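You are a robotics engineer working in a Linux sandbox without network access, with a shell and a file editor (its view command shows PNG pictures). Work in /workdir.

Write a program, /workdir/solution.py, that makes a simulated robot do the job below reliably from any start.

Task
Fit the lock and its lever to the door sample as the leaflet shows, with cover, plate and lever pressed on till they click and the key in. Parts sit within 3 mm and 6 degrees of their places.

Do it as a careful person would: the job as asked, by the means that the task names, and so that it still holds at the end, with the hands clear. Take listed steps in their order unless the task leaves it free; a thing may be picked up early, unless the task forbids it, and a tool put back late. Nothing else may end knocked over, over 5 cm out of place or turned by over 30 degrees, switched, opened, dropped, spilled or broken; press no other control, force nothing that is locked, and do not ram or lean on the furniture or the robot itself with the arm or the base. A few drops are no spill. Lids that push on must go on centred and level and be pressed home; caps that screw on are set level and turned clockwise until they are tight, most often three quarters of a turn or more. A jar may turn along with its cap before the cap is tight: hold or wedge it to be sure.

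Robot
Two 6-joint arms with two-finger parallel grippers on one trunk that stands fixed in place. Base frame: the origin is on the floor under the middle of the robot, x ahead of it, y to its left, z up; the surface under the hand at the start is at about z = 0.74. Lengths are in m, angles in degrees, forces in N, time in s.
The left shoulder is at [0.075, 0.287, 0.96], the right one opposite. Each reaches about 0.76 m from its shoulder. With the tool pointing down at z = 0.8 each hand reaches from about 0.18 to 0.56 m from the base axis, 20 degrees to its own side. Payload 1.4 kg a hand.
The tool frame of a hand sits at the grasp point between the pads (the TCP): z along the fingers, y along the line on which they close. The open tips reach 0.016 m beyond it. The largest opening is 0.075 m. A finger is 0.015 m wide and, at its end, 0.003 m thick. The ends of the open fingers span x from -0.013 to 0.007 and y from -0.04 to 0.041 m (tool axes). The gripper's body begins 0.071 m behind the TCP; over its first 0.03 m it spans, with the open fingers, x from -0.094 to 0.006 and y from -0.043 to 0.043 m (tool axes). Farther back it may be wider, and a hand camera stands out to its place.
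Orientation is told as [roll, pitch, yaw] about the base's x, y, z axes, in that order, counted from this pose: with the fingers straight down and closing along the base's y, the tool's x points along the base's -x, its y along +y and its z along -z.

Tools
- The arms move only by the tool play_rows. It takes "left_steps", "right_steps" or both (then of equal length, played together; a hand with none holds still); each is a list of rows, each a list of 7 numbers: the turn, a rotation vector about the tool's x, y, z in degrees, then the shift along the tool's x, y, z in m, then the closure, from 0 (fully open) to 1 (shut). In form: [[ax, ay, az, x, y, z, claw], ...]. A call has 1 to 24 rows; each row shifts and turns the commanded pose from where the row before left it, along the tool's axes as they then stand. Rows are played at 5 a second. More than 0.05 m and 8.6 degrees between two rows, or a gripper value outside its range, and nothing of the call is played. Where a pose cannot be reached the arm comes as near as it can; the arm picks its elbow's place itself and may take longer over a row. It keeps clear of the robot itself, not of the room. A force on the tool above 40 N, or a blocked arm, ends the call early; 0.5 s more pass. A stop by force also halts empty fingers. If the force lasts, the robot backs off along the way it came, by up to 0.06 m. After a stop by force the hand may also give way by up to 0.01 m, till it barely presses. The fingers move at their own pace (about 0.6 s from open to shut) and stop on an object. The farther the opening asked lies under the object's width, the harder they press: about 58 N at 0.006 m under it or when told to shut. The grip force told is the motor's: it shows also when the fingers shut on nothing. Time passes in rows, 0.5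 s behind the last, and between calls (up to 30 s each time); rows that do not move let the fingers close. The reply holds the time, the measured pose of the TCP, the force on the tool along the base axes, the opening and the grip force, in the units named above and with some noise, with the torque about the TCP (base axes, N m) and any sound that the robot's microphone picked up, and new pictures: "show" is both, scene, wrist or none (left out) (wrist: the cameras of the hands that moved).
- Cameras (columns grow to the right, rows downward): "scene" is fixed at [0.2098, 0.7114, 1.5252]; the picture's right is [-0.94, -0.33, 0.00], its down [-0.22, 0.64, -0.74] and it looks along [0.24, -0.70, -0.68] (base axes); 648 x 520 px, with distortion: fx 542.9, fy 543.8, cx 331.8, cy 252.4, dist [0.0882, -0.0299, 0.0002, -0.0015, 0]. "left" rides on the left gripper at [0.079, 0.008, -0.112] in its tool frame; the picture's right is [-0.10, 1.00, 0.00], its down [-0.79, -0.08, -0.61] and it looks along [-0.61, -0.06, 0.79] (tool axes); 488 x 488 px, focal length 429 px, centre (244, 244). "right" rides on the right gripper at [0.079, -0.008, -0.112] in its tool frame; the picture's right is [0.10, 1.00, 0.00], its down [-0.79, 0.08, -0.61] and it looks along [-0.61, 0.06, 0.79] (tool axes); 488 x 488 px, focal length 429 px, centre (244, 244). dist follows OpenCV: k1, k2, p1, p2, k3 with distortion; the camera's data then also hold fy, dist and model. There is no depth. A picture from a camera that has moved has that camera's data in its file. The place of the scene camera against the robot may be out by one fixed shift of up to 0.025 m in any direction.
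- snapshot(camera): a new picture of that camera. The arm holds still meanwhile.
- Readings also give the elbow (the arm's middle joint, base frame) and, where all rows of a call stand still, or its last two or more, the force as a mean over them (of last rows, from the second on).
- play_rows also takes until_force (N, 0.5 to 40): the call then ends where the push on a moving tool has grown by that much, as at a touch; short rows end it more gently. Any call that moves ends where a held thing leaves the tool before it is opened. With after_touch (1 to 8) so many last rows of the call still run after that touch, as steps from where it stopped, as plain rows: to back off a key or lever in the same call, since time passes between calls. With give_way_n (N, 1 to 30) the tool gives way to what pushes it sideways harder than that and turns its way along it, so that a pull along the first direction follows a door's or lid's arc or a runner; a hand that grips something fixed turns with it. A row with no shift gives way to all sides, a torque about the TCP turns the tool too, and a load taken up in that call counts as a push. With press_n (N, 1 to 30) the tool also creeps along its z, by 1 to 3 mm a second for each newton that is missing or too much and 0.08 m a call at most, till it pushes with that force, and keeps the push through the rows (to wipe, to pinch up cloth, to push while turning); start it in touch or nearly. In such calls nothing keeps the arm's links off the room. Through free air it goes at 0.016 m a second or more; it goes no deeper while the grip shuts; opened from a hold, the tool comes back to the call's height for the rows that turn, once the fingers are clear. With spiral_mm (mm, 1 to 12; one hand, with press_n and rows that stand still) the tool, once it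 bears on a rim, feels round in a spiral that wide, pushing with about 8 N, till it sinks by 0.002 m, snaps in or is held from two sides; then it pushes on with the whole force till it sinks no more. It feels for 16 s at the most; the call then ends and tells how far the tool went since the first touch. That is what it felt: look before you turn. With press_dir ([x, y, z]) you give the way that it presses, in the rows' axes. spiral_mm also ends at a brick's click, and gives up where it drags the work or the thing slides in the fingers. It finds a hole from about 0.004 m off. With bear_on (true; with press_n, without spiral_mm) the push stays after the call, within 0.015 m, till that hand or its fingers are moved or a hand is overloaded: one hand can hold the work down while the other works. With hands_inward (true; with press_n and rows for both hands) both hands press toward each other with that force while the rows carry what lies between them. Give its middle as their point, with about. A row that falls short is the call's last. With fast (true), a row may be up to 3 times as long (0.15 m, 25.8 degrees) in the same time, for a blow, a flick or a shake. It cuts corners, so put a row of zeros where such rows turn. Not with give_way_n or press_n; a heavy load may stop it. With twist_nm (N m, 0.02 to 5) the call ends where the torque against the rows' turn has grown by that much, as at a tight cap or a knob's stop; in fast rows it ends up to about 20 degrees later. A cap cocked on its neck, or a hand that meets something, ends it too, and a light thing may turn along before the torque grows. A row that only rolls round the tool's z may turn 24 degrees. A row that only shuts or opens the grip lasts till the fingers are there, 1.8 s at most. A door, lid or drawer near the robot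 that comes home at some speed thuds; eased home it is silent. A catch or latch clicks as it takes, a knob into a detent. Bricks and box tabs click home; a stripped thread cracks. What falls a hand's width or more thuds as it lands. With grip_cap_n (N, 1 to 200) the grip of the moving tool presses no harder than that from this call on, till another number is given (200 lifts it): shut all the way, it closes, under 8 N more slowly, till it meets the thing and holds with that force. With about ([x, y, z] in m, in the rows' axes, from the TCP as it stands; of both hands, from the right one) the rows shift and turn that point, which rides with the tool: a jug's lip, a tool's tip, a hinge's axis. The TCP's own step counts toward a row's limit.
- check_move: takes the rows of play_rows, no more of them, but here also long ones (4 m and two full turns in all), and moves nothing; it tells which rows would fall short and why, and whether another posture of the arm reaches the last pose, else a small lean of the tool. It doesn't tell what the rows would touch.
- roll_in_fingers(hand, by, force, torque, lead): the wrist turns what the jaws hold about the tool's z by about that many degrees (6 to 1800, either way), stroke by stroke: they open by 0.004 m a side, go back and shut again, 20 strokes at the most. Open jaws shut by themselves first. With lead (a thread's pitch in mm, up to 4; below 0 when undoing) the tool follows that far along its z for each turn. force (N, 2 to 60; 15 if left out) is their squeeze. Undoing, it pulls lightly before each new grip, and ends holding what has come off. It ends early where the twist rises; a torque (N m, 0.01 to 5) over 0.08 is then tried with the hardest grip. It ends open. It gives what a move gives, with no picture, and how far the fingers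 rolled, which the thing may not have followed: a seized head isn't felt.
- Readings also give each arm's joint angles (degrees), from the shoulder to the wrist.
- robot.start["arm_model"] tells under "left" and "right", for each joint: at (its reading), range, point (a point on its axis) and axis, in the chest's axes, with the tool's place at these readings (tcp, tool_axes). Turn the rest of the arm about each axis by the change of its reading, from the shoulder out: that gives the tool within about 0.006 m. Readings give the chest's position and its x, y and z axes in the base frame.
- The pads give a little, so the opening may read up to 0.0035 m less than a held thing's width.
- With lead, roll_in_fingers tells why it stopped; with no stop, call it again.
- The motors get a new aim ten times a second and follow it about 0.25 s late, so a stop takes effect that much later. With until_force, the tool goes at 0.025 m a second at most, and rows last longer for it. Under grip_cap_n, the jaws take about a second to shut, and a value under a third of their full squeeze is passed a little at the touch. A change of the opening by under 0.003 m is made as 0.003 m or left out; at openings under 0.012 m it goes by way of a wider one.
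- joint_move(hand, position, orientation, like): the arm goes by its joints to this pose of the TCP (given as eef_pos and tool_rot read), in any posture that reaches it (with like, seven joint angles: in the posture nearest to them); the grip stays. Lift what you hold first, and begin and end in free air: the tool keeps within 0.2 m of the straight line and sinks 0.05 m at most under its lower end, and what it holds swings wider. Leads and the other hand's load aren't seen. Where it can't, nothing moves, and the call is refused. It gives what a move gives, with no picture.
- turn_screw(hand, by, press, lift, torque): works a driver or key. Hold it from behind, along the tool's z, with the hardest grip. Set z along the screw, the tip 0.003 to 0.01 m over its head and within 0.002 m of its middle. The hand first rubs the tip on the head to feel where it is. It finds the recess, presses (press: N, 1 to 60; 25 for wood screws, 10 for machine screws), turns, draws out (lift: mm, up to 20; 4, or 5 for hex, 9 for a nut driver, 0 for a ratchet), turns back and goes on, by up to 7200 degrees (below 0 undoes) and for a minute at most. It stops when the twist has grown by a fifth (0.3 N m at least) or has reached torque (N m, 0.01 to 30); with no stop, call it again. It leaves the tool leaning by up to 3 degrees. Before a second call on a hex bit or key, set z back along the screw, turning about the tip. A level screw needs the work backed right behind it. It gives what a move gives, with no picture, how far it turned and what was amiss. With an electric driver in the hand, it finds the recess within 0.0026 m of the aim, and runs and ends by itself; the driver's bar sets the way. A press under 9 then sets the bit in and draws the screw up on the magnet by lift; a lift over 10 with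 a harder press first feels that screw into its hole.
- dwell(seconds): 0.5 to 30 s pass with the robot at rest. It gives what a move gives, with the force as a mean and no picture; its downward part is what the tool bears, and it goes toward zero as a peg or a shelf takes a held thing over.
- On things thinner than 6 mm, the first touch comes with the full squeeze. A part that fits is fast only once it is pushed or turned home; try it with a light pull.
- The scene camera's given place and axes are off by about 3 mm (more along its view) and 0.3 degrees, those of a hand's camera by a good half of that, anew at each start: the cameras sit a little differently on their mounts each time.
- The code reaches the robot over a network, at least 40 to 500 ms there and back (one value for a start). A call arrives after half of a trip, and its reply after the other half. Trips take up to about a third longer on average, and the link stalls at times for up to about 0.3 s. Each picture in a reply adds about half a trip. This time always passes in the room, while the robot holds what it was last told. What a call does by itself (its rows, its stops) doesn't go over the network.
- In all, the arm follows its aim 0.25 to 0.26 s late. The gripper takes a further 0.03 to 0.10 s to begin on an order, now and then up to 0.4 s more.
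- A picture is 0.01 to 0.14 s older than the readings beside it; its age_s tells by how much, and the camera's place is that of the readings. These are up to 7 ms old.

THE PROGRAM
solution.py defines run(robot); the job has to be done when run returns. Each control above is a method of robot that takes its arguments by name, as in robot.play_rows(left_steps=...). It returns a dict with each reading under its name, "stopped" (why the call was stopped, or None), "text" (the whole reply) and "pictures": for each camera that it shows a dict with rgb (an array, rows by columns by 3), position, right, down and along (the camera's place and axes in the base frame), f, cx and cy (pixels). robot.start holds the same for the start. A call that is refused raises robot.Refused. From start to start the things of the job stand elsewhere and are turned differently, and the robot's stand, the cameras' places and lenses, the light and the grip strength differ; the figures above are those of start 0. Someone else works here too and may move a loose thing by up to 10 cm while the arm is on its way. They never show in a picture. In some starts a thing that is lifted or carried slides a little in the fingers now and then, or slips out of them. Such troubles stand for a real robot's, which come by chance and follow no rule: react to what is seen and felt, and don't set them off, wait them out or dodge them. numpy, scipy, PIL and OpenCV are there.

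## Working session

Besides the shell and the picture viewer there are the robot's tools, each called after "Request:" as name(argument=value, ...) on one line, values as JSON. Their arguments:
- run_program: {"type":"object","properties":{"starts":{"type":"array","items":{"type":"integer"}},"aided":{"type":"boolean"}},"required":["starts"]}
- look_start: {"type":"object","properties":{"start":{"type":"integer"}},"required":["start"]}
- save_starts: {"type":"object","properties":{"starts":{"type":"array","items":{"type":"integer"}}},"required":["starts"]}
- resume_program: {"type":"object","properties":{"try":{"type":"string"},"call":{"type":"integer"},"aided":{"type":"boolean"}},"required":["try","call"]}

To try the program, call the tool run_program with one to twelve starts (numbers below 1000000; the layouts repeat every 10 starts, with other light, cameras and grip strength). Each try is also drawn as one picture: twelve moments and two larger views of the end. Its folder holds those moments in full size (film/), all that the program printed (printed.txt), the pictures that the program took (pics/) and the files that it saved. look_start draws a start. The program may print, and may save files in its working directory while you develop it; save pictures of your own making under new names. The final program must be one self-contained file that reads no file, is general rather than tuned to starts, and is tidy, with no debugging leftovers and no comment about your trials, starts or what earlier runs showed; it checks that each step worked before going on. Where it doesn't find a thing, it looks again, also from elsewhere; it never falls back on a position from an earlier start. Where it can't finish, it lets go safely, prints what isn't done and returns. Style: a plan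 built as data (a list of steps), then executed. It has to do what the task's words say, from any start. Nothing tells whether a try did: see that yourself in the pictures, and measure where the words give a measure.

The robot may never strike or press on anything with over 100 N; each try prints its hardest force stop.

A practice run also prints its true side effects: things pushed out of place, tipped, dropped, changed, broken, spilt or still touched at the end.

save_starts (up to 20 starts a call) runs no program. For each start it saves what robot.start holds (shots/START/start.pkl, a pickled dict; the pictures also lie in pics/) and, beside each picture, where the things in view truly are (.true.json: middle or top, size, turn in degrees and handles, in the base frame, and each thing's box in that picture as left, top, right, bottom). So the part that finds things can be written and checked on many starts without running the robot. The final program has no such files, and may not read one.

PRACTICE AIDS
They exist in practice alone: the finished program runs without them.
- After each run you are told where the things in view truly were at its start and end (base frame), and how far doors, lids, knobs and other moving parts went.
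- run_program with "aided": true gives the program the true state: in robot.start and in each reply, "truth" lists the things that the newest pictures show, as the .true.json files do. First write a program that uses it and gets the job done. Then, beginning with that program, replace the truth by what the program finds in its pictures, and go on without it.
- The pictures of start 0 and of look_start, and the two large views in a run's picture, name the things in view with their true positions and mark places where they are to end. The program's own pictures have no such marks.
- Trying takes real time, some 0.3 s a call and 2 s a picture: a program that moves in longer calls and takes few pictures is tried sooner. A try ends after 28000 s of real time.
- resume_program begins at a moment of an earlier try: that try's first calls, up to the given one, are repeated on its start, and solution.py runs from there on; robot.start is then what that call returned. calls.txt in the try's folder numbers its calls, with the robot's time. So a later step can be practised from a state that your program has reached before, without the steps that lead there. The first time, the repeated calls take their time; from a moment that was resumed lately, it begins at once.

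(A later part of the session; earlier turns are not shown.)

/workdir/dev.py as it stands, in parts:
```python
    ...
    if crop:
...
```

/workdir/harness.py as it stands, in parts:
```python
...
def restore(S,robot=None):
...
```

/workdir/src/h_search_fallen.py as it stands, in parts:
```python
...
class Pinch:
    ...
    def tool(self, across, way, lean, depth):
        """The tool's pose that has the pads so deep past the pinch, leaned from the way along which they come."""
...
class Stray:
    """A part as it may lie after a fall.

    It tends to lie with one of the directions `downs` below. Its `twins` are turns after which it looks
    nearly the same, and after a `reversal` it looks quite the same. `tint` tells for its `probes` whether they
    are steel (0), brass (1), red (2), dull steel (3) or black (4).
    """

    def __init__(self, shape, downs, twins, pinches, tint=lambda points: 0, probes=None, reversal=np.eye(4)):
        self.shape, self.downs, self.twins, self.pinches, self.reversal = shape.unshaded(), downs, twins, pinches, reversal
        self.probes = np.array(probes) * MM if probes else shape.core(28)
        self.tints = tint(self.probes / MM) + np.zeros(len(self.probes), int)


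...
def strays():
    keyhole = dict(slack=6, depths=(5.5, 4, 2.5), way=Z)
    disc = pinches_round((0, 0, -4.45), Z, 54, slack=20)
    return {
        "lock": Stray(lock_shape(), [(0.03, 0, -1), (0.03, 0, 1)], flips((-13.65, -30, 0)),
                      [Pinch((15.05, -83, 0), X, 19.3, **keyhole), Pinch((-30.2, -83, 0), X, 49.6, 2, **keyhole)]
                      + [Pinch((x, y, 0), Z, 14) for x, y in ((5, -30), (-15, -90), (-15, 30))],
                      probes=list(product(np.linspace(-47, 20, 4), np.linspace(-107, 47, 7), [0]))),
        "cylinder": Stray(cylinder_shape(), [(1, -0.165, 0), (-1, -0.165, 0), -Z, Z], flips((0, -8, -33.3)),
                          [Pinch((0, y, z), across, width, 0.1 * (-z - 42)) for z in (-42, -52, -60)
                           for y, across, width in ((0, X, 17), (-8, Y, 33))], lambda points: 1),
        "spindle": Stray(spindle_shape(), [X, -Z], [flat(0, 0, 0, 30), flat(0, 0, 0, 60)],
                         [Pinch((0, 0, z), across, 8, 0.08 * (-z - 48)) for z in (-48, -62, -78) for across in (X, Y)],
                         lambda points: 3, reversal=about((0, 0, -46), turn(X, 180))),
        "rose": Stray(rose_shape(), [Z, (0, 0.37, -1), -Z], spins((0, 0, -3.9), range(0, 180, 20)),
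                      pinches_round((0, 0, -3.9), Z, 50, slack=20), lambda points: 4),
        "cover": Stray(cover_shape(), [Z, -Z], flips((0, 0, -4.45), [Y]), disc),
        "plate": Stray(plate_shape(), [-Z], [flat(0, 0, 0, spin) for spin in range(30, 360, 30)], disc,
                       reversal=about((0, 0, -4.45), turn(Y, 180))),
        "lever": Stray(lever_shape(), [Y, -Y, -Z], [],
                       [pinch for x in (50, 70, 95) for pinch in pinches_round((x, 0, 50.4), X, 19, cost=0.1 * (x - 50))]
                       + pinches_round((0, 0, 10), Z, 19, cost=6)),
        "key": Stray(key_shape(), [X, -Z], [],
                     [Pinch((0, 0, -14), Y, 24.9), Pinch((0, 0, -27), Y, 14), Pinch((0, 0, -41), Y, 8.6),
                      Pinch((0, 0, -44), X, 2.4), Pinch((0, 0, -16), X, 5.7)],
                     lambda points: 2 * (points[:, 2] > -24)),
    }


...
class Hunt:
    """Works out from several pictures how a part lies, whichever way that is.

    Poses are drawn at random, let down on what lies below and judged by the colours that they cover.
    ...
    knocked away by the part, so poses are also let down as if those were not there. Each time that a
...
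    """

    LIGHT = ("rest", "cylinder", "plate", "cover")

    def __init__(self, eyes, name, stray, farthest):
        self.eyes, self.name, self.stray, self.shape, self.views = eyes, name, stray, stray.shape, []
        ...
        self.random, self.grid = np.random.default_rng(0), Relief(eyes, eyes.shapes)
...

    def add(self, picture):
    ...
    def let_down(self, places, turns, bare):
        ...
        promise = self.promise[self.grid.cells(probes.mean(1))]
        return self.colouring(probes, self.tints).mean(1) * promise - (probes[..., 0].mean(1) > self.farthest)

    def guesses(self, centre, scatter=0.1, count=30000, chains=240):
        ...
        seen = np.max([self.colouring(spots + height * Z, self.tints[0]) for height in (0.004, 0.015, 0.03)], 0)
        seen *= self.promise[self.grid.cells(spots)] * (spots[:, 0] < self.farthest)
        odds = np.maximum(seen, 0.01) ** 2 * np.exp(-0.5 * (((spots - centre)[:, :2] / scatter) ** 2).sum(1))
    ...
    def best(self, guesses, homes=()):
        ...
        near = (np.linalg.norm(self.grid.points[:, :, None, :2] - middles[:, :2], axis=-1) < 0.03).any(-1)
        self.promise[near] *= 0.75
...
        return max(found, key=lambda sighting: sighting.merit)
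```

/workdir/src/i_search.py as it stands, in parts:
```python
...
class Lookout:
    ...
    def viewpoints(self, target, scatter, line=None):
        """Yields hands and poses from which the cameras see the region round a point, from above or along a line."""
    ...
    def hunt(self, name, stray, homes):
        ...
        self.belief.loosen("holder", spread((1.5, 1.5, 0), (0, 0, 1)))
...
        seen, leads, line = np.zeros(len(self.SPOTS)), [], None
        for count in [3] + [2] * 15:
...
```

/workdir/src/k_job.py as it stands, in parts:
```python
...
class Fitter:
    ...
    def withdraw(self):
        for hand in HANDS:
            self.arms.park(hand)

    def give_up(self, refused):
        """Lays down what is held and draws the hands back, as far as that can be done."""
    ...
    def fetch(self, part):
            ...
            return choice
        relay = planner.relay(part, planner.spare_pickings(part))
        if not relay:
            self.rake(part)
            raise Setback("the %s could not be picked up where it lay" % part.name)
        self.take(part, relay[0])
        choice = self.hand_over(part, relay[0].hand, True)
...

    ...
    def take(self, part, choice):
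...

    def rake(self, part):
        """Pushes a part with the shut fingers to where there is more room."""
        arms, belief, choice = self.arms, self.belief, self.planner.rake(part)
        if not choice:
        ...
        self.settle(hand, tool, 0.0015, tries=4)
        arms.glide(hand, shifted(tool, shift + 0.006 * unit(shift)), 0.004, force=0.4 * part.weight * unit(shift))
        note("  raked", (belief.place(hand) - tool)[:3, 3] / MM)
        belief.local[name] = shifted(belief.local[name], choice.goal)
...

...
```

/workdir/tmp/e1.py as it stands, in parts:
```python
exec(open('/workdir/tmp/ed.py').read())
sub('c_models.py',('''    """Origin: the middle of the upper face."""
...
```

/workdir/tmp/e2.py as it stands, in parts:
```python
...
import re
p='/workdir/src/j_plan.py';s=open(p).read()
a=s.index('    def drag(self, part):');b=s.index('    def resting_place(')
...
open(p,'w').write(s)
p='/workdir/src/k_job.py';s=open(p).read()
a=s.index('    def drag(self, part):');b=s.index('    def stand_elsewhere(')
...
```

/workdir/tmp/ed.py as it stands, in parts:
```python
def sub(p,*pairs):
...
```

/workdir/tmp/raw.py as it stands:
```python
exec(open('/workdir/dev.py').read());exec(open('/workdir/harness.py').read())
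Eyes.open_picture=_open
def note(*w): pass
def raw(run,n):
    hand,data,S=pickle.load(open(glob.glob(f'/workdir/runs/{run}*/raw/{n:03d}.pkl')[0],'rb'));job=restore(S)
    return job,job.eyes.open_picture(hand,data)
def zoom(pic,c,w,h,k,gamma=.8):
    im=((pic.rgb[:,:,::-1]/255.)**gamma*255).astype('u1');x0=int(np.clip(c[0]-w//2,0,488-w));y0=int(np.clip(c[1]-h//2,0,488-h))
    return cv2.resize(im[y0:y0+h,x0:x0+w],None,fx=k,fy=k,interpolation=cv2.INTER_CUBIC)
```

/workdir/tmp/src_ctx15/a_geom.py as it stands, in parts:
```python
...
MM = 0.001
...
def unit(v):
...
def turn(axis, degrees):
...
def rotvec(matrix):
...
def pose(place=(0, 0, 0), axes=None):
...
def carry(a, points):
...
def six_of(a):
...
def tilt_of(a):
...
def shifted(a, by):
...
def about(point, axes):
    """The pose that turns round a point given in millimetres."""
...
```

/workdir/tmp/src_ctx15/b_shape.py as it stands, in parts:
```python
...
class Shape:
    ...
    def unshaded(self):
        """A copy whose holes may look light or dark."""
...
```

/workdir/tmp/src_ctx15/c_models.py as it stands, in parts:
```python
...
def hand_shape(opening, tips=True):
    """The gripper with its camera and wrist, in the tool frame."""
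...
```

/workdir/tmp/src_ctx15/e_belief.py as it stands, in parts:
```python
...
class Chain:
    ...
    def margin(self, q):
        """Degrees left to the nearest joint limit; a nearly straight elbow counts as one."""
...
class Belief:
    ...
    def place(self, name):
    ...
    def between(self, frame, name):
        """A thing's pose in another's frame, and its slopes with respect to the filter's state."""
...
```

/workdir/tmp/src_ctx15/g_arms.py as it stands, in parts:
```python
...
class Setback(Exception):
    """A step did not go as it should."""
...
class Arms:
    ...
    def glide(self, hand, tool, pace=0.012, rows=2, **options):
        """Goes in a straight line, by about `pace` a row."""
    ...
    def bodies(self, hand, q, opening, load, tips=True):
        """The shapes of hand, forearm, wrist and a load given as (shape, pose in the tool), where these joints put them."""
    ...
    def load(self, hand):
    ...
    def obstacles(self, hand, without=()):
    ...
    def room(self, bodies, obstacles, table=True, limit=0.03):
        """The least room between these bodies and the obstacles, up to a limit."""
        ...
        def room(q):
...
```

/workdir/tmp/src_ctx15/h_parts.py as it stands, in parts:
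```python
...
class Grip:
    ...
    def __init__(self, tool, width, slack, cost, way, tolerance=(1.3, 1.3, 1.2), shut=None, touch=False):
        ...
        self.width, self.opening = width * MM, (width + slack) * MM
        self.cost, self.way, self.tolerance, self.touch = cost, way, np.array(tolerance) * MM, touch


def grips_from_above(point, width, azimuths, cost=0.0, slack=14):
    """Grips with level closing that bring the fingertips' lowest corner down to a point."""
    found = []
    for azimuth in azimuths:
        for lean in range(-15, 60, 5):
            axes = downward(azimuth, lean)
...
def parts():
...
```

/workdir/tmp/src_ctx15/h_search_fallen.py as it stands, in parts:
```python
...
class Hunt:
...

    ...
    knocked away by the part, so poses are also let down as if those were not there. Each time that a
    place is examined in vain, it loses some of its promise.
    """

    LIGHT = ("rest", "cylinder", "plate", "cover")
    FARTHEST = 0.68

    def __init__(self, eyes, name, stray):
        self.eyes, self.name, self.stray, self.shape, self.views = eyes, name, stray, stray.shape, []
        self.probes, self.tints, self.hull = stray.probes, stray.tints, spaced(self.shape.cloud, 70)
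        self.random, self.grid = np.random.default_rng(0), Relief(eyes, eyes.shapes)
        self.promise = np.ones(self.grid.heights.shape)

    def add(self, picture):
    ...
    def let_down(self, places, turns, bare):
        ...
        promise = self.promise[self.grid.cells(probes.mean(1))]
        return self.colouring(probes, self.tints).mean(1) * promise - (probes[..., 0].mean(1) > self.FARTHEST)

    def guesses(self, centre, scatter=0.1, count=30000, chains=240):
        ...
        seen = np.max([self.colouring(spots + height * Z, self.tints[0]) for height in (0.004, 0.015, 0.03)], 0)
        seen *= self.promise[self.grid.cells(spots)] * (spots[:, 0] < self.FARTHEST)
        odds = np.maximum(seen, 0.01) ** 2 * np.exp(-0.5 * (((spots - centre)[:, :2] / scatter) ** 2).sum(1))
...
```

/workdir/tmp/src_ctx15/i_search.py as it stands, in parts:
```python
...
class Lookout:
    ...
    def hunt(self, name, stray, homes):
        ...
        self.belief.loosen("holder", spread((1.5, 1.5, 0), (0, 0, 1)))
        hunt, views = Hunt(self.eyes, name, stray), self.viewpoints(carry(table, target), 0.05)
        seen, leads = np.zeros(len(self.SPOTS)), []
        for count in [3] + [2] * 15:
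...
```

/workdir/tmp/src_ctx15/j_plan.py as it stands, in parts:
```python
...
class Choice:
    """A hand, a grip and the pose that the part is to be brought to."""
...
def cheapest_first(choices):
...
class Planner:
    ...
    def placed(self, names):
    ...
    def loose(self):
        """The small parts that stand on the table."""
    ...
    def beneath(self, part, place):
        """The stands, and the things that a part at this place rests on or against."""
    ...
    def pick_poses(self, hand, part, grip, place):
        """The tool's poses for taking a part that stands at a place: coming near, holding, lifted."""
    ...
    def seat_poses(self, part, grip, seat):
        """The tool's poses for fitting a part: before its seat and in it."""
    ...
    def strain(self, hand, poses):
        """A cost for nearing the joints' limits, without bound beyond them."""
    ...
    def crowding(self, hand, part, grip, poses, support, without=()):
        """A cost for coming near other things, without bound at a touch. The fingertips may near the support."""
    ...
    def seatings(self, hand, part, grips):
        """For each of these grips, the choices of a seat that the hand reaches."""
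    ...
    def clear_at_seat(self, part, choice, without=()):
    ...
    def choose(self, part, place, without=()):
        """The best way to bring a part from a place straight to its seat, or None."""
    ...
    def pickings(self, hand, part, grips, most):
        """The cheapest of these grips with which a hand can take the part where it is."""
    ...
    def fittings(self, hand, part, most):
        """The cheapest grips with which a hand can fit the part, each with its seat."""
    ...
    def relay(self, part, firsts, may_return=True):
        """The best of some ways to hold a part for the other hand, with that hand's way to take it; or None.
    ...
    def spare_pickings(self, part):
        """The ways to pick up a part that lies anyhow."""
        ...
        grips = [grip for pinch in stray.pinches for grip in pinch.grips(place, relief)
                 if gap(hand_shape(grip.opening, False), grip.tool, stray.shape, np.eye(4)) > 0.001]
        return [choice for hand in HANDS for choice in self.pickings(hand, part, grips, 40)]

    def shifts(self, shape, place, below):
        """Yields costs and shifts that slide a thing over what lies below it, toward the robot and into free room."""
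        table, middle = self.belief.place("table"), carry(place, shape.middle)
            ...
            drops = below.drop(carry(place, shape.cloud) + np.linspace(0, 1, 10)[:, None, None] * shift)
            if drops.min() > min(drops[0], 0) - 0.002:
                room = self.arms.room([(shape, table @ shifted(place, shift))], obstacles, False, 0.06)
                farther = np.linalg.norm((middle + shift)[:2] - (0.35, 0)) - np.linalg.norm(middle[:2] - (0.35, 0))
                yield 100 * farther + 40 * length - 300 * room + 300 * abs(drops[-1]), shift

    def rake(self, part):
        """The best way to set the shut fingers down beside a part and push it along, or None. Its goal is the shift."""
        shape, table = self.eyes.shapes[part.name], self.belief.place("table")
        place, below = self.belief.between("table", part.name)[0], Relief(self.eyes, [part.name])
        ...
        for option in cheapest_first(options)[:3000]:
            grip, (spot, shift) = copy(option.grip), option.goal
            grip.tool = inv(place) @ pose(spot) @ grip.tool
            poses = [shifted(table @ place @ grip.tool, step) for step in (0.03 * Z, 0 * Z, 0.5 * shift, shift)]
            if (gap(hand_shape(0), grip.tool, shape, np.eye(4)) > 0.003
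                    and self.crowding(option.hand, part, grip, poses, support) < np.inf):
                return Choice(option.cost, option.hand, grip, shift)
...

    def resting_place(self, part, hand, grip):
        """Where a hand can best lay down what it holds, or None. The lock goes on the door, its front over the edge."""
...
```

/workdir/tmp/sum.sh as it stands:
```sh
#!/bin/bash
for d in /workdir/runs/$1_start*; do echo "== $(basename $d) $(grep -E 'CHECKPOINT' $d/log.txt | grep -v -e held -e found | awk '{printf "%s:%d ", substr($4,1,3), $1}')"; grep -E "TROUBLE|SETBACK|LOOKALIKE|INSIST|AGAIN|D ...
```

```bash
cd /workdir; python - <<'E'
exec(open('tmp/ed.py').read())
sub('src/h_search_fallen.py',
('''    place is examined in vain, it loses some of its promise.
''','''    place is examined in vain, it loses some of its promise, and the search reaches farther out toward the leaflet.
'''),
('''    FARTHEST = 0.68

    def __init__(self, eyes, name, stray):
''','''
    def __init__(self, eyes, name, stray, farthest=0.68):
'''),
('''        self.promise = np.ones(self.grid.heights.shape)
''','''        self.promise, self.farthest = np.ones(self.grid.heights.shape), farthest
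'''),
('> self.FARTHEST)','> self.farthest)'),('< self.FARTHEST)','< self.farthest)'),
('''        self.promise[near] *= 0.75
''','''        self.promise[near] *= 0.75
        self.farthest = min(self.farthest + 0.015, BENCH[1])
'''))
sub('src/i_search.py',
('''        hunt, views = Hunt(self.eyes, name, stray), self.viewpoints(carry(table, target), 0.05)
''','''        hunt = Hunt(self.eyes, name, stray, max(last[0] + 0.07, 0.68))
        views = self.viewpoints(carry(table, target), 0.05)
'''))
sub('src/h_search_fallen.py',('stray, farthest=0.68):','stray, farthest):'))
E
sed -i "s/Hunt(job.eyes,c\['name'\],STR\[c\['name'\]\])/Hunt(job.eyes,c['name'],STR[c['name']],.72)/" tmp/hunt.py; sed -i "s/Hunt(job.eyes,name,STR\[name\])/Hunt(job.eyes,name,STR[name],.72)/" tmp/t14.py tmp/t11.py
echo 063_start115/ck_16.pkl >> resume.txt; echo "DROPS={};FORCE={};LAST={115:'lock'}" > tmp/drops.py; cp tmp/sol_dev.py solution.py; bash tmp/sum.sh 063 3 | grep -A3 start115
```

```text
== 063_start115 sur:67 
 92.9 TROUBLE the lock slipped out of the fingers
111.4 HUNT lock [671.2 232.4 17.4] [-5.4 -1. -8.4] merit -30 q 0.44 clear 0 afloat -21.1 proof 1.0 None
126.3 HUNT lock [691.8 184.7 44.2] [ 4.7 -1.9 -8.6] merit -88 q 0.28 clear 0 afloat -2.5 proof 1.0 None
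```

Request:
resume_program(try="063_start115", call=16)

```text
start 115: the program ran to its end; ended at 522 s after 155 calls; force stops 0; side effects: none; picture: runs/071_start115/film.png
truly, at the start (base frame, m): mortise lock middle [0.653, 0.222, 0.771], turned -105.0 degrees; lock cylinder middle [0.393, -0.405, 0.774], turned 8.0 degrees; square spindle middle [0.497, -0.378, 0.791], turned -69.0 degrees; handle rose middle [0.567, -0.366, 0.769], turned -69.0 degrees; door key middle [0.546, -0.503, 0.772], turned -69.0 degrees; rose cover middle [0.465, 0.17, 0.745], turned -71.0 degrees; keyhole plate middle [0.365, 0.09, 0.744], turned -72.0 degrees; door lever middle [0.654, -0.461, 0.798], turned -69.0 degrees; fittings holder middle [0.561, -0.433, 0.768], turned -69.0 degrees
truly, at the end (base frame, m): mortise lock middle [0.719, 0.059, 0.753], turned -92.0 degrees; lock cylinder middle [0.393, -0.405, 0.774], turned 8.0 degrees; square spindle middle [0.497, -0.378, 0.791], turned -69.0 degrees; handle rose middle [0.567, -0.366, 0.769], turned -69.0 degrees; door key middle [0.546, -0.503, 0.772], turned -69.0 degrees; keyhole plate middle [0.365, 0.09, 0.744], turned -72.0 degrees; door lever middle [0.654, -0.461, 0.798], turned -69.0 degrees; drain grate middle [0.431, 0.485, 0.76], turned -90.0 degrees; grate rest middle [0.431, 0.485, 0.749], turned -90.0 degrees; dip tube middle [0.535, 0.482, 0.761], turned -90.0 degrees; drain frame middle [0.435, 0.615, 0.76], turned -90.0 degrees; fittings holder middle [0.561, -0.433, 0.768], turned -69.0 degrees; trap cup middle [0.542, 0.565, 0.772], turned -90.0 degrees
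```

```bash
cd /workdir; ls -d runs/* | tail -2; bash tmp/sum.sh 071
```

```text
runs/070_start125
runs/071_start115
== 071_start115 
 90.7 TROUBLE the lock slipped out of the fingers
108.3 HUNT lock [682.7 224. 31.8] [-0.4 -0. 10. ] merit 403 q 0.70 clear 3 afloat -0.2 proof 1.0 None
115.0 RAKE lock left 4.765995074886998 [ -24.3 -137.9 0. ] [ 7.6 0. -6.5]
139.1 TROUBLE the lock could not be picked up where it lay
162.6 HUNT lock [698.9 91.2 22.5] [-1.2 1.3 9.8] merit 349 q 0.69 clear 3 afloat -0.5 proof 1.0 None
169.7 RAKE lock left 5.704173643535612 [ 70. -121.2 0. ] [ 7. -4.1 -5.8]
204.0 TROUBLE the lock could not be picked up where it lay
219.4 HUNT lock [643.9 11.6 62. ] [-5.1 -3.8 7.7] merit -6 q 0.37 clear 0 afloat 2.1 proof 1.0 None
243.8 HUNT lock [712.6 66.8 12.6] [-1. 0.2 10. ] merit 357 q 0.71 clear 3 afloat -0.2 proof 1.0 None
250.2 RAKE lock left 5.919180965085902 [ 20. -34.6 0. ] [ 7. -4.1 -5.8]
276.7 TROUBLE the lock could not be picked up where it lay
293.4 HUNT lock [712.5 66. 12.8] [-1. 0.1 10. ] merit 278 q 0.73 clear 2 afloat 0.1 proof 1.0 None
```

```bash
cd /workdir; grep CHECKPOINT runs/071_start115/log.txt | head -3; grep -n "def rest_shape" -A10 src/c_models.py; grep -n "def lock_shape" -A32 src/c_models.py; grep -n "def finger_shape" -B2 -A48 src/c_models.py
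```

```text
115.0 CHECKPOINT 36 found lock
169.7 CHECKPOINT 56 found lock
250.2 CHECKPOINT 81 found lock
28:def rest_shape():
29-    """The lock's rest, in the frame of the lock that lies on it."""
30-    s = Shape()
31-    s.box((-47, -120.5, -31), (25, 60.5, -24), step=5)
32-    for y in (-105.5, -37, 33):
33-        s.box((-45, y - 8, -24), (22.5, y + 8, -7.4), step=4, without=("-z",))
34-    return s
35-
36-
37-def mortise_shape():
38-    """The mouth of the empty mortise, in the door's frame."""
55:def lock_shape():
56-    """Origin: the middle of the square hole, halfway through the case."""
57-    s = Shape()
58-    s.box((-55, -147.5, -9.8), (-52, 87.5, 9.8), step=5)
59-    s.box((-52, -112.3, -7), (24.7, 52.3, 7), step=4, without=("-x",))
60-    for face in (Z, -Z):
61-        s.keyhole(7 * face - 72 * Y, 8.9, 5.4, 24.9, face)
62-        s.square(7 * face, 4.2, face)
63-    s.arc((0, 0, 7), 10.6, Z)
64-    s.rim([(-55.2, -59, -4.5), (-55.2, -94, -4.5), (-55.2, -94, 4.5), (-55.2, -59, 4.5)], -X, 2.5)
65-    latch = [(-55, -5.5), (-66, 2.8), (-66, 5.5), (-55, 5.5)]
66-    s.prism([(x, 10, z) for x, z in latch], 28 * Y, 2.0)
67-    for y in (73.7, -133.7):
68-        s.arc((-55.1, y, 0), 2.8, -X, shade=1)
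69-    return s
70-
71-
72-def holder_shape():
73-    """Origin: the middle of the upper face."""
74-    s = Shape()
75-    s.box((-70, -100, -29.5), (69.5, 99.7, 0), step=5)
76-    s.keyhole((-40, 25, 0), 9.1, 5.6, 25.2)
77-    s.block((16, -63.7, 0), (23.4, -56.3, 27))
78-    return s
79-
80-
81-def cylinder_shape():
82-    """Origin: the mouth of the keyway."""
83-    s = Shape()
84-    blade = [(-5, -6.9), (-5, -21.5), (-2, -24.5), (2, -24.5), (5, -21.5), (5, -6.9)]
85-    s.prism([(x, y, -66.6) for x, y in blade], 66.6 * Z, 4)
86-    for z, face in ((0, Z), (-66.6, -Z)):
87-        s.arc((0, 0, z), 8.5, face, wall=True, span=(-54, 234), step=1.5)
171-
172-
173:def finger_shape(opening, tips=True):
174-    """The fingers and the gripper's body in the tool frame, with edges near the tips."""
175-    s = Shape()
176-    for side in (-1, 1):
177-        def at(x, out, z):
178-            return x, side * (opening / MM / 2 + out), z
179-        s.line(at(7.05, 3.05, 13.2), at(7.05, 6.7, -7.3), X, step=1.5)
180-        s.line(at(7.3, 7.75, -13.3), at(7.3, 15.7, -32.3), X, step=1.5)
181-        s.line(at(6, 0.6, 16.1), at(6, 2.0, 16.1), X, step=0.5)
182-        s.line(at(3, 0, 14.45), at(-2, 0, 14.45), -side * Y, step=1.2)
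183-        s.line(at(-9, 0, 10.2), at(-36.2, 1.2, -21.3), -side * Y, step=3)
184-        waist = [at(-26, 0, -10), at(7, 0, -10), at(-26, 3, -10), at(7, 7.3, -10)]
185-        if tips:
186-            s.solid(waist + [at(7, 0, 16), at(-5, 0, 15), at(7, 2.6, 16), at(-5, 2.6, 15)])
187-        s.solid(waist + [at(7, 22, -47), at(7, 24, -66), at(7, 0, -66), at(-76, 0, -66), at(-76, 24, -66)])
188-        s.solid([at(x, out, z) for out in (0, 24) for x, z in ((-55, -48), (-94, -60), (-94, -72), (-55, -72))])
189-    s.block((-94, -43, -101), (9, 43, -64))
190-    return s
191-
192-
193-def hand_shape(opening, tips=True):
194-    """The gripper with its camera and wrist, in the tool frame."""
195-    return built_hand(round(opening / MM), tips)
196-
197-
198-@lru_cache(maxsize=None)
199-def built_hand(opening_mm, tips):
200-    s = finger_shape(opening_mm * MM, tips)
201-    s.solid([(x, y, z) for y in (-22, 22) for x, z in ((89, -102), (67, -119), (84, -141), (106, -124))])
202-    s.rod((-12, 0, -138), (80, 0, -124), 14, outline=False)
203-    s.rod((-44, 0, -200), (-44, 0, -101), 33, outline=False)
204-    return s
205-
206-
207-@lru_cache(maxsize=1)
208-def forearm_shape():
209-    """Origin: the wrist's pitch joint; z runs toward the elbow."""
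210-    s = Shape()
211-    s.rod((0, 0, -35), (0, 0, 250), 40, outline=False)
212-    return s
213-
214-
215-@lru_cache(maxsize=1)
216-def wrist_shape():
217-    """The motor of the wrist's side joint. Origin: where the last two axes meet; z runs along the motor."""
218-    s = Shape()
219-    s.rod((0, 0, 0), (0, 0, 105), 33, outline=False)
220-    return s
221-
```

```bash
cd /workdir; cat > tmp/t18.py <<'E'
exec(open('/workdir/tmp/raw.py').read())
job=restore(pickle.load(open('/workdir/runs/071_start115/ck_36.pkl','rb')));P=job.planner;A=job.arms;B=job.belief;part=job.parts['lock']
pl=B.place('lock');print('lock',pl[:3,3]*1000,np.degrees(rotvec(pl)),'in rest',six_of(B.between('rest','lock')[0])*np.r_[[1e3]*3,[57.3]*3],list(job.eyes.shapes))
sup=P.beneath(part,pl);print(sup)
rows=[]
for g in part.grips:
    h='left';poses=P.pick_poses(h,part,g,pl);m=A.margin(h,np.array(poses))
    seat=list(P.seatings(h,part,[g]))
    if m.min()>0:
        gr,*arm,load=P.bodies(h,part,g,poses[1])
        rows.append((round(g.cost,1),m.round(1).tolist(),len(seat),round(1e3*A.room([(hand_shape(g.opening,False),poses[1]),*arm],P.placed(sup)),1),round(1e3*A.room([gr],P.placed(sup)),1),round(1e3*A.room([gr,*arm],A.obstacles(h,['lock',*sup]),False),1),(g.tool[:3,3]*1e3).round().tolist()))
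print(len(rows),len(part.grips))
for r in sorted(rows,key=lambda r:-r[4])[:12]: print(r)
print('best margin',max(A.margin('left',np.array(P.pick_poses('left',part,g,pl))).min() for g in part.grips))
print('spare',len(P.spare_pickings(part)))
E
python tmp/t18.py; python mont.py tmp/m.png 3 0.45 $(ls runs/071_start115/dbg/*.jpg | sed -n '5,10p')
```

```text
lock [702.86 254.5  762.82] [-0.06  3.16  1.41] in rest [24.26  9.15  0.13 -0.4   2.49 15.49] ['platform', 'door', 'stand', 'rest', 'plate', 'holder', 'spindle', 'rose', 'lever', 'key', 'cylinder', 'cover', 'lock']
['rest', 'holder']
450 450
(26.7, [27.0, 27.0, 27.0], 0, np.float64(8.0), np.float64(1.7), 30.0, [-57.0, -2.0, 2.0])
(27.1, [27.7, 27.7, 27.7], 1, np.float64(8.1), np.float64(1.5), 30.0, [-57.0, -1.0, 2.0])
(26.3, [26.2, 26.3, 26.3], 0, np.float64(7.0), np.float64(1.5), 30.0, [-57.0, -3.0, 3.0])
(5.7, [22.6, 27.1, 27.1], 0, np.float64(4.9), np.float64(1.4), 30.0, [-56.0, -2.0, 1.0])
(27.5, [28.4, 28.4, 28.4], 1, np.float64(6.8), np.float64(1.4), 30.0, [-57.0, 0.0, 2.0])
(6.1, [23.3, 27.6, 27.6], 1, np.float64(5.1), np.float64(1.3), 30.0, [-56.0, -1.0, 1.0])
(16.9, [27.0, 27.0, 27.0], 0, np.float64(6.8), np.float64(1.3), 30.0, [-57.0, -2.0, 2.0])
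(26.7, [25.4, 25.5, 25.5], 0, np.float64(5.0), np.float64(1.3), 30.0, [-57.0, -4.0, 3.0])
(5.3, [22.2, 26.5, 26.5], 0, np.float64(4.7), np.float64(1.2), 30.0, [-57.0, -3.0, 1.0])
(17.3, [27.7, 27.7, 27.7], 1, np.float64(7.0), np.float64(1.2), 30.0, [-57.0, -1.0, 2.0])
(16.5, [26.3, 26.4, 26.4], 0, np.float64(6.7), np.float64(1.2), 30.0, [-57.0, -3.0, 2.0])
(25.9, [28.3, 28.3, 28.3], 1, np.float64(2.1), np.float64(1.2), 30.0, [-56.0, -12.0, 2.0])
best margin 33.974830648610904
spare 0
```

View /workdir/tmp/m.png

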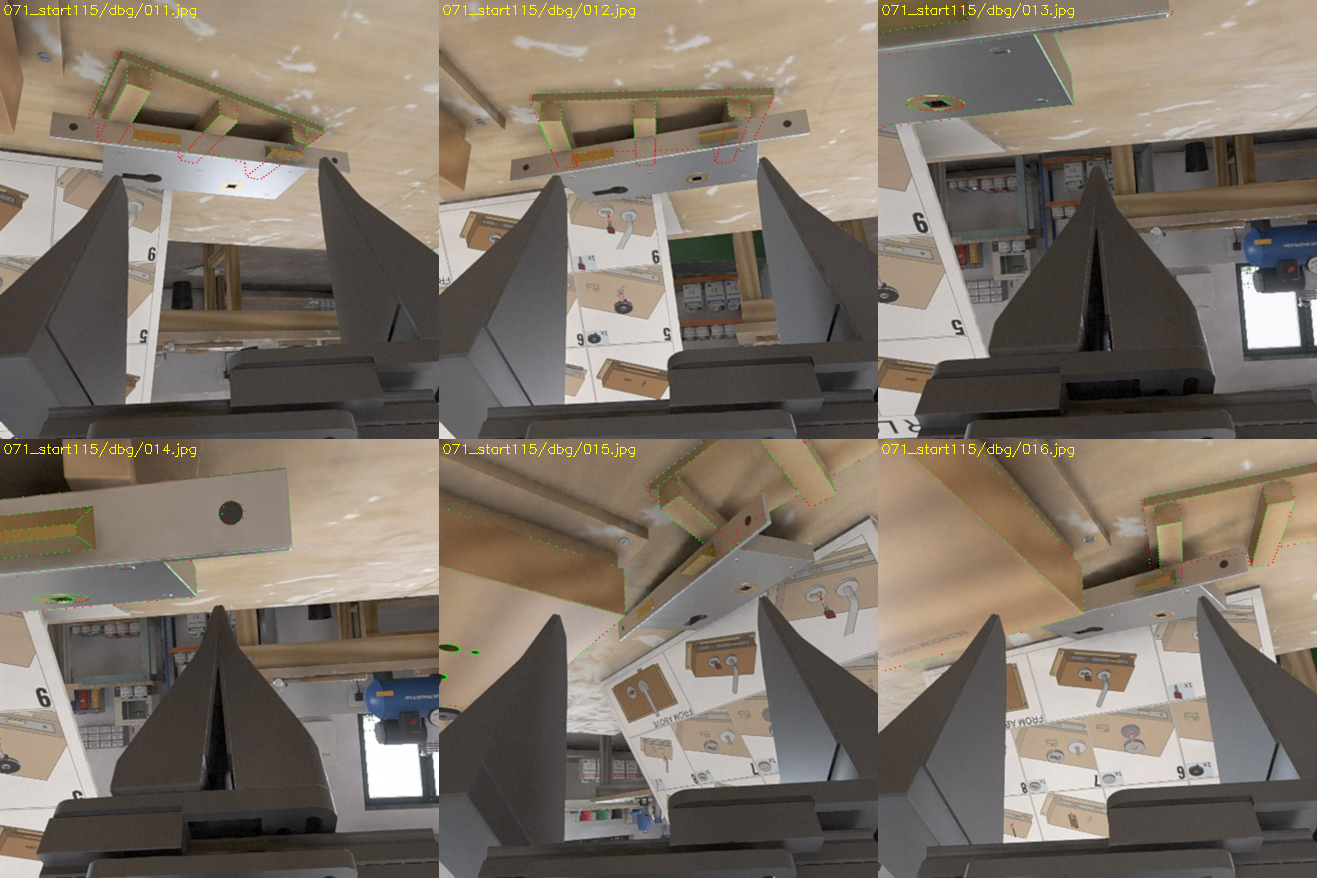

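```bash
cd /workdir; cat >> tmp/t18.py <<'E'
print('---')
rows=[]
for g in part.grips:
    h='left';poses=P.pick_poses(h,part,g,pl)
    for seat in P.seatings(h,part,[g]):
        out=[]
        for t in poses:
            gr,*arm,load=P.bodies(h,part,g,t)
            out.append([round(1e3*x,1) for x in (A.room([(hand_shape(g.opening,False),t),*arm],P.placed(sup)),A.room([gr],P.placed(sup)),A.room([gr,*arm],A.obstacles(h,['lock',*sup]),False))])
        rows.append((round(g.cost,1),round(float(P.crowding(h,part,g,poses,sup)),1),round(float(P.clear_at_seat(part,seat)),1),np.array(out).tolist(),(g.tool[:3,3]*1e3).round().tolist(),(g.tool[:3,2]*10).round(1).tolist(),g.tool[2,1].round()))
print(len(rows),sum(r[1]<1e9 for r in rows),sum(r[2]<1e9 for r in rows))
for r in sorted(rows,key=lambda r:r[1]+r[0] if r[1]<1e9 else 1e9+r[0])[:6]: print(r)
for r in [r for r in sorted(rows,key=lambda r:-min(r[3][1][0],r[3][1][1]+4.5)) if r[2]<1e9][:6]: print(r)
print(P.choose(part,pl),'fittings',[(h,len(P.fittings(h,part,100))) for h in HANDS])
E
python tmp/t18.py | sed -n '/---/,$p' | cut -c1-220
```

```text
---
235 27 80
(6.1, 7.1, inf, [[15.6, 7.2, 30.0], [5.1, 1.3, 30.0], [25.5, 21.4, 30.0]], [-56.0, -1.0, 1.0], [9.5, -1.4, -2.7], np.float64(-1.0))
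(4.7, 9.5, inf, [[12.4, 7.2, 30.0], [3.3, 1.1, 30.0], [23.8, 21.4, 30.0]], [-56.0, -1.0, 1.0], [9.6, -1.4, -2.4], np.float64(-1.0))
(6.5, 8.3, inf, [[14.2, 7.2, 30.0], [4.0, 1.1, 30.0], [25.2, 21.7, 30.0]], [-56.0, 0.0, 1.0], [9.4, -2.1, -2.7], np.float64(-1.0))
(5.0, 11.2, inf, [[12.6, 1.3, 30.0], [2.5, 1.0, 30.0], [24.5, 21.5, 30.0]], [-56.0, -12.0, 1.0], [9.2, -2.8, -2.6], np.float64(-1.0))
(10.3, 6.4, inf, [[18.5, 7.0, 30.0], [5.8, 1.0, 30.0], [26.9, 20.5, 30.0]], [-57.0, -1.0, 1.0], [9.4, -1.4, -3.1], np.float64(-1.0))
(6.3, 10.8, inf, [[14.2, 7.5, 23.0], [2.6, 0.4, 28.9], [21.9, 21.9, 30.0]], [-55.0, 1.0, 0.0], [8.9, -4.1, -2.2], np.float64(1.0))
(23.2, inf, 3.3, [[14.2, -0.6, 14.7], [-2.5, -6.4, 4.7], [22.8, 19.7, 16.0]], [-57.0, -33.0, 2.0], [9.2, 1.4, -3.7], np.float64(1.0))
(24.7, inf, 7.5, [[17.1, 2.2, 21.6], [-2.5, -5.7, 17.2], [28.3, 20.3, 30.0]], [-57.0, -19.0, 2.0], [9.2, 0.7, -3.7], np.float64(1.0))
(25.1, inf, 3.3, [[17.7, 1.8, 15.2], [-3.0, -5.9, 12.1], [24.9, 20.2, 27.3]], [-57.0, -20.0, 2.0], [9.2, 1.4, -3.7], np.float64(1.0))
(22.8, inf, 6.1, [[17.0, -0.3, 20.1], [-3.1, -6.7, 7.7], [28.0, 19.8, 20.7]], [-57.0, -32.0, 2.0], [9.2, 0.7, -3.7], np.float64(1.0))
(14.9, inf, 7.6, [[17.1, 1.5, 17.9], [-3.4, -5.4, 16.7], [25.8, 20.0, 30.0]], [-57.0, -19.0, 2.0], [9.4, 0.7, -3.4], np.float64(1.0))
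(13.4, inf, 3.3, [[14.1, -0.1, 12.0], [-3.6, -7.0, 2.7], [20.3, 19.9, 15.7]], [-57.0, -33.0, 2.0], [9.3, 1.4, -3.4], np.float64(1.0))
None fittings [('left', 80), ('right', 58)]
```

```bash
cd /workdir; cat >> tmp/t18.py <<'E'
print('+++')
for g in part.grips:
    h='left';poses=P.pick_poses(h,part,g,pl)
    for seat in P.seatings(h,part,[g]):
        if P.crowding(h,part,g,poses,sup)<1e9 and g.cost<7:
            o=[]
            for t in P.seat_poses(part,g,seat.goal):
                b=P.bodies(h,part,g,t)
                o.append(min((round(1e3*gap(*b[i],job.eyes.shapes[n],B.place(n)),1),i,n) for i in range(3) for n in job.eyes.shapes if n not in('lock','door')))
            print(round(g.cost,1),(g.tool[:3,2]*10).round(1),g.tool[2,1].round(),o,P.clear_at_seat(part,seat,P.loose()))
pk=[c for h in HANDS for c in P.pickings(h,part,part.grips,8)]
for c in cheapest_first(pk)[:5]:
    r=P.resting_place(part,c.hand,c.grip);print(c.hand,round(c.cost,1),(c.grip.tool[:3,2]*10).round(1),r and (round(r.cost),(r.goal[:3,3]*1e3).round(),np.degrees(rotvec(r.goal)).round()))
t=time.time();r=P.relay(part,pk);print(time.time()-t,r and [(c.hand,c.cost,(c.grip.tool[:3,3]*1e3).round(),c.goal is None) for c in r])
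E
python tmp/t18.py | sed -n '/+++/,$p' | cut -c1-220
```

```text
+++
6.7 [ 8.6 -4.7 -2.1] 1.0 [(np.float64(-22.1), 1, 'platform'), (np.float64(11.6), 0, 'stand')] inf
6.3 [ 8.9 -4.1 -2.2] 1.0 [(np.float64(-22.1), 1, 'platform'), (np.float64(12.9), 0, 'stand')] inf
4.7 [ 9.6 -1.4 -2.4] -1.0 [(np.float64(-16.6), 1, 'platform'), (np.float64(7.7), 0, 'plate')] inf
5.0 [ 9.2 -2.8 -2.6] -1.0 [(np.float64(-11.0), 1, 'platform'), (np.float64(7.9), 0, 'plate')] inf
6.5 [ 9.4 -2.1 -2.7] -1.0 [(np.float64(-15.3), 1, 'platform'), (np.float64(7.0), 0, 'plate')] inf
6.1 [ 9.5 -1.4 -2.7] -1.0 [(np.float64(-16.8), 1, 'platform'), (np.float64(7.9), 0, 'plate')] inf
left 14.1 [ 9.6  0.  -2.8] (-34, array([503.,  22.,  75.]), array([-0., -0.,  1.]))
left 14.3 [ 9.6 -0.7 -2.7] (-34, array([503.,  22.,  75.]), array([-0., -0.,  1.]))
left 14.5 [ 9.7  0.  -2.4] (-34, array([503.,  22.,  75.]), array([-0., -0.,  1.]))
left 14.7 [ 9.7 -0.7 -2.4] (-34, array([503., -18.,  75.]), array([-0., -0.,  1.]))
left 15.5 [ 9.7  0.7 -2.4] (-34, array([503.,  22.,  75.]), array([-0., -0.,  1.]))
9.390329360961914 [('left', np.float64(46.64434989283667), array([-57.,  -3.,   1.]), False), ('right', np.float64(20.24661987176354), array([  7., -38.,   0.]), True)]
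```

```bash
cd /workdir; python - <<'E'
exec(open('tmp/ed.py').read())
sub('src/k_job.py',
('''        relay = planner.relay(part, planner.spare_pickings(part))
        if not relay:
            self.rake(part)
            raise Setback("the %s could not be picked up where it lay" % part.name)
''','''        spares = planner.spare_pickings(part)
        relay = planner.relay(part, spares)
        if not relay:
            self.bring_nearer(part, spares)
            raise Setback("the %s could not be fitted from where it lay" % part.name)
'''),
('''    def rake(self, part):
        """Pushes a part with the shut fingers to where there is more room."""
''','''    def bring_nearer(self, part, spares):
        """Lays a part down in a handier place if it can be picked up at all, and else rakes it."""
        pickings = spares + [choice for hand in HANDS for choice in self.planner.pickings(hand, part, part.grips, 8)]
        for choice in cheapest_first(pickings)[:4]:
            if self.planner.resting_place(part, choice.hand, choice.grip):
                return self.take(part, choice)
        self.rake(part)

    def rake(self, part):
        """Pushes a part with the shut fingers, or draws it by a hole, to where there is more room."""
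'''),
('''        arms.glide(hand, shifted(tool, shift + 0.006 * unit(shift)), 0.004, force=0.4 * part.weight * unit(shift))
''','''        force = 0.4 * part.weight * unit(shift) - 2 * choice.grip.touch * arms.up()
        arms.glide(hand, tool, rows=3, force=force * Z, point=0.015 * Z)
        arms.glide(hand, shifted(tool, shift + 0.006 * unit(shift)), 0.004, force=force, point=0.015 * Z)
'''))
sub('src/j_plan.py',
('''    def shifts(self, shape, place, below):
''','''    def remoteness(self, point):
        """How far a point lies outside the region that the hands reach well."""
        reach = min(np.linalg.norm((point - chain.base)[:2]) for chain in self.arms.chains.values())
        return max(reach - 0.4, 0) + max(0.3 - point[0], 0) + 0.3 * abs(point[1])

    def shifts(self, shape, place, below):
'''),
('''            if drops.min() > min(drops[0], 0) - 0.002:
                room = self.arms.room([(shape, table @ shifted(place, shift))], obstacles, False, 0.06)
                farther = np.linalg.norm((middle + shift)[:2] - (0.35, 0)) - np.linalg.norm(middle[:2] - (0.35, 0))
                yield 100 * farther + 40 * length - 300 * room + 300 * abs(drops[-1]), shift
''','''            before, after = self.remoteness(middle), self.remoteness(middle + shift)
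            if drops.min() > min(drops[0], 0) - 0.002 and after < max(before, 0.2):
                room = self.arms.room([(shape, table @ shifted(place, shift))], obstacles, False, 0.06)
                yield 150 * (after - before) + 40 * length - 300 * room + 300 * abs(drops[-1]), shift
'''),
('''        """The best way to set the shut fingers down beside a part and push it along, or None. Its goal is the shift."""
''','''        """The best way to set the shut fingers beside a part or into its hole and move it, or None. Its goal is the shift."""
'''),
('''            for hand in HANDS:
                strains = self.strain(hand, [table @ pose(spot + step) @ tools for step in (0.03 * Z, 0 * Z, shift)])
                options += [Choice(cost + more, hand, grip, (spot, shift)) for more, grip in zip(costs + strains, grips)]
''','''            holes = [(carry(place, hole) + 0.001 * Z, True) for hole in self.strays[part.name].holes]
            for hand, (start, hooked) in product(HANDS, [(spot, False), *holes]):
                strains = self.strain(hand, [table @ pose(start + step) @ tools for step in (0.03 * Z, 0 * Z, shift)])
                options += [Choice(cost + more, hand, grip, (start, shift, hooked)) for more, grip in zip(costs + strains, grips)]
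'''),
('''            grip, (spot, shift) = copy(option.grip), option.goal
''','''            grip = copy(option.grip)
            spot, shift, grip.touch = option.goal
'''),
('''            if (gap(hand_shape(0), grip.tool, shape, np.eye(4)) > 0.003
''','''            if (gap(hand_shape(0, not grip.touch), grip.tool, shape, np.eye(4)) > 0.003
'''))
sub('src/h_search_fallen.py',
('''    are steel (0), brass (1), red (2), dull steel (3) or black (4).
    """

    def __init__(self, shape, downs, twins, pinches, tint=lambda points: 0, probes=None, reversal=np.eye(4)):
        self.shape, self.downs, self.twins, self.pinches, self.reversal = shape.unshaded(), downs, twins, pinches, reversal
''','''    are steel (0), brass (1), red (2), dull steel (3) or black (4). A fingertip can hook into its `holes`.
    """

    def __init__(self, shape, downs, twins, pinches, tint=lambda points: 0, probes=None, reversal=np.eye(4), holes=()):
        self.shape, self.downs, self.twins, self.pinches = shape.unshaded(), downs, twins, pinches
        self.reversal, self.holes = reversal, np.array(holes) * MM
'''),
('''np.linspace(-107, 47, 7), [0]))),''','''np.linspace(-107, 47, 7), [0])), holes=[(0, -72, 0)]),'''))
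E
cat tmp/t6.py | cut -c1-250; grep -E "CHECKPOINT|HUNT" runs/059_start105/log.txt | cut -c1-120 | head -8
```

```text
exec(open('/workdir/tmp/cases.py').read())
C=cases()
def plan(job,name,tag):
    P=job.planner;part=job.parts[name];t=time.time();R=None;t1=time.time()
    if R: print(tag,'RELAY',*['%s %.0f w%.1f z%s %s'%(c.hand,c.cost,c.grip.width/MM,c.grip.tool[:3,2].round(1),c.goal is None) for c in R],'%.0fs'%(t1-t))
    d=P.rake(part);print(tag,'DRAG',d and (d.hand,round(d.cost),(d.goal/MM).round(),(job.belief.place(name)@d.grip.tool)[:3,2].round(2)),'%.0fs'%(time.time()-t1),flush=True)
for f in ('051_start84/ck_344','051_start89/ck_530'):
    plan(restore(pickle.load(open('runs/%s.pkl'%f,'rb'))),'key',f)
for i in (6,15,17):
    c=C[i];job,p=raw(c['run'],c['ns'][-1]);name=c['name'];stray=job.strays[name]
    P=pickle.load(open('/workdir/tmp/%s%d.pkl'%('true' if i==15 else 'found',i),'rb'))
    job.eyes.shapes.pop(name,None);job.lookout.enter(name,stray,Sighting(P));plan(job,name,c['run'])
 77.0 CHECKPOINT 22 survey
101.1 CHECKPOINT 33 held lock
122.5 HUNT lock [652.  226.8  31.8] [ -0.3   0.  -10. ] merit 202 q 0.62 clear 3 afloat -1.0 proof 1.0 None
130.0 CHECKPOINT 44 found lock
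160.2 HUNT lock [639.  192.4  31.9] [ -0.3   0.1 -10. ] merit 215 q 0.64 clear 3 afloat -0.7 proof 1.0 None
167.3 CHECKPOINT 62 found lock
207.8 HUNT lock [649.1 185.8  31.5] [  0.3  -0.4 -10. ] merit 57 q 0.46 clear 2 afloat -1.4 proof 1.0 None
221.1 HUNT lock [648.  186.8  31.8] [  0.5  -0.3 -10. ] merit 101 q 0.47 clear 3 afloat -2.0 proof 1.0 None
```

```bash
cd /workdir; python - <<'E'
exec(open('tmp/ed.py').read())
sub('src/j_plan.py',
('''                 if gap(hand_shape(grip.opening, False), grip.tool, stray.shape, np.eye(4)) > 0.001]
        return [choice''','''                 if gap(hand_shape(grip.opening, False), grip.tool, stray.shape, np.eye(4)) > 0.001]
        if part.name == "lock" and tilt_of(place) > 150:
            grips += [grip.moved(about((0, -17, 0), turn(X, 180))) for grip in part.grips]
        return [choice'''))
sub('src/h_parts.py',
('''np.array(tolerance) * MM, touch
''','''np.array(tolerance) * MM, touch

    def moved(self, move):
        """The like grip at another place of the part."""
        grip = copy(self)
        grip.tool, grip.shut, grip.way = move @ self.tool, move @ self.shut, move[:3, :3] @ self.way
        return grip
'''))
E
grep -n "def tilt_of" -A3 src/a_geom.py
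cat > tmp/t19.py <<'E'
exec(open('/workdir/tmp/raw.py').read())
for f,name in [a.split(':') for a in sys.argv[1:]]:
    job=restore(pickle.load(open('/workdir/runs/%s.pkl'%f,'rb')));P=job.planner;part=job.parts[name];t=time.time()
    sp=P.spare_pickings(part);R=P.relay(part,sp);t1=time.time()
    print(f,(job.belief.place(name)[:3,3]/MM).round(),'spares',len(sp),R and ['%s %.0f w%.1f %s %s'%(c.hand,c.cost,c.grip.width/MM,(c.grip.tool[:3,3]/MM).round(),c.goal is None) for c in R],'%.0fs'%(t1-t))
    d=P.rake(part);print('  RAKE',d and (d.hand,round(d.cost),d.grip.touch,(d.goal/MM).round(),(job.belief.place(name)@d.grip.tool)[:3,2].round(2)),'%.0fs'%(time.time()-t1),flush=True)
E
python tmp/t19.py 071_start115/ck_36:lock 071_start115/ck_56:lock 071_start115/ck_81:lock 059_start105/ck_44:lock 051_start84/ck_344:key 051_start89/ck_530:key
```

```text
73:def tilt_of(a):
74-    return np.degrees(np.arccos(np.clip(a[2, 2], -1, 1)))
75-
76-
071_start115/ck_36 [703. 255. 763.] spares 0 None 0s
  RAKE ('left', -7, True, array([-140.,    0.,    0.]), array([ 0.81,  0.  , -0.58])) 0s
071_start115/ck_56 [714. 124. 755.] spares 0 None 0s
  RAKE None 0s
071_start115/ck_81 [734.  96. 742.] spares 0 None 0s
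  RAKE None 0s
059_start105/ck_44 [639. 261. 765.] spares 0 None 0s
  RAKE ('left', -9, True, array([-140.,    0.,    0.]), array([ 0.56,  0.  , -0.83])) 0s
051_start84/ck_344 [ 333. -406.  774.] spares 23 ['right 48 w24.9 [-15.   0. -15.] False', 'left 23 w8.6 [  2.   0. -48.] True'] 4s
  RAKE ('right', 0, False, array([ 24., 138.,   0.]), array([ 0.06,  0.04, -1.  ])) 0s
051_start89/ck_530 [ 596. -359.  730.] spares 8 ['right 46 w24.9 [-15.   0. -12.] False', 'left 22 w8.6 [  2.   0. -48.] True'] 2s
  RAKE ('right', -19, False, array([-107.,   90.,    0.]), array([ 0.62,  0.  , -0.78])) 0s
```

```bash
cd /workdir; printf "071_start115/ck_36.pkl\n059_start105/ck_44.pkl\n" >> resume.txt; echo "DROPS={};FORCE={};LAST={115:'lock',105:'lock'}" > tmp/drops.py; cp tmp/sol_dev.py solution.py
```

```text
(no output)
```

Request:
resume_program(try="071_start115", call=36)

```text
start 115: the program ran to its end; ended at 288 s after 77 calls; force stops 0; side effects: none; picture: runs/072_start115/film.png
truly, at the start (base frame, m): mortise lock middle [0.653, 0.222, 0.771], turned -105.0 degrees; lock cylinder middle [0.393, -0.405, 0.774], turned 8.0 degrees; square spindle middle [0.497, -0.378, 0.791], turned -69.0 degrees; handle rose middle [0.567, -0.366, 0.769], turned -69.0 degrees; door key middle [0.546, -0.503, 0.772], turned -69.0 degrees; rose cover middle [0.465, 0.17, 0.745], turned -71.0 degrees; keyhole plate middle [0.365, 0.09, 0.744], turned -72.0 degrees; door lever middle [0.654, -0.461, 0.798], turned -69.0 degrees; fittings holder middle [0.561, -0.433, 0.768], turned -69.0 degrees
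truly, at the end (base frame, m): mortise lock middle [0.51, -0.055, 0.786], turned -90.0 degrees; lock cylinder middle [0.393, -0.405, 0.774], turned 8.0 degrees; square spindle middle [0.497, -0.378, 0.791], turned -69.0 degrees; handle rose middle [0.567, -0.366, 0.769], turned -69.0 degrees; door key middle [0.546, -0.503, 0.772], turned -69.0 degrees; keyhole plate middle [0.365, 0.09, 0.744], turned -72.0 degrees; door lever middle [0.654, -0.461, 0.798], turned -69.0 degrees; drain grate middle [0.431, 0.485, 0.76], turned -90.0 degrees; grate rest middle [0.431, 0.485, 0.749], turned -90.0 degrees; dip tube middle [0.535, 0.482, 0.761], turned -90.0 degrees; drain frame middle [0.435, 0.615, 0.76], turned -90.0 degrees; fittings holder middle [0.561, -0.433, 0.768], turned -69.0 degrees; trap cup middle [0.542, 0.565, 0.772], turned -90.0 degrees
```

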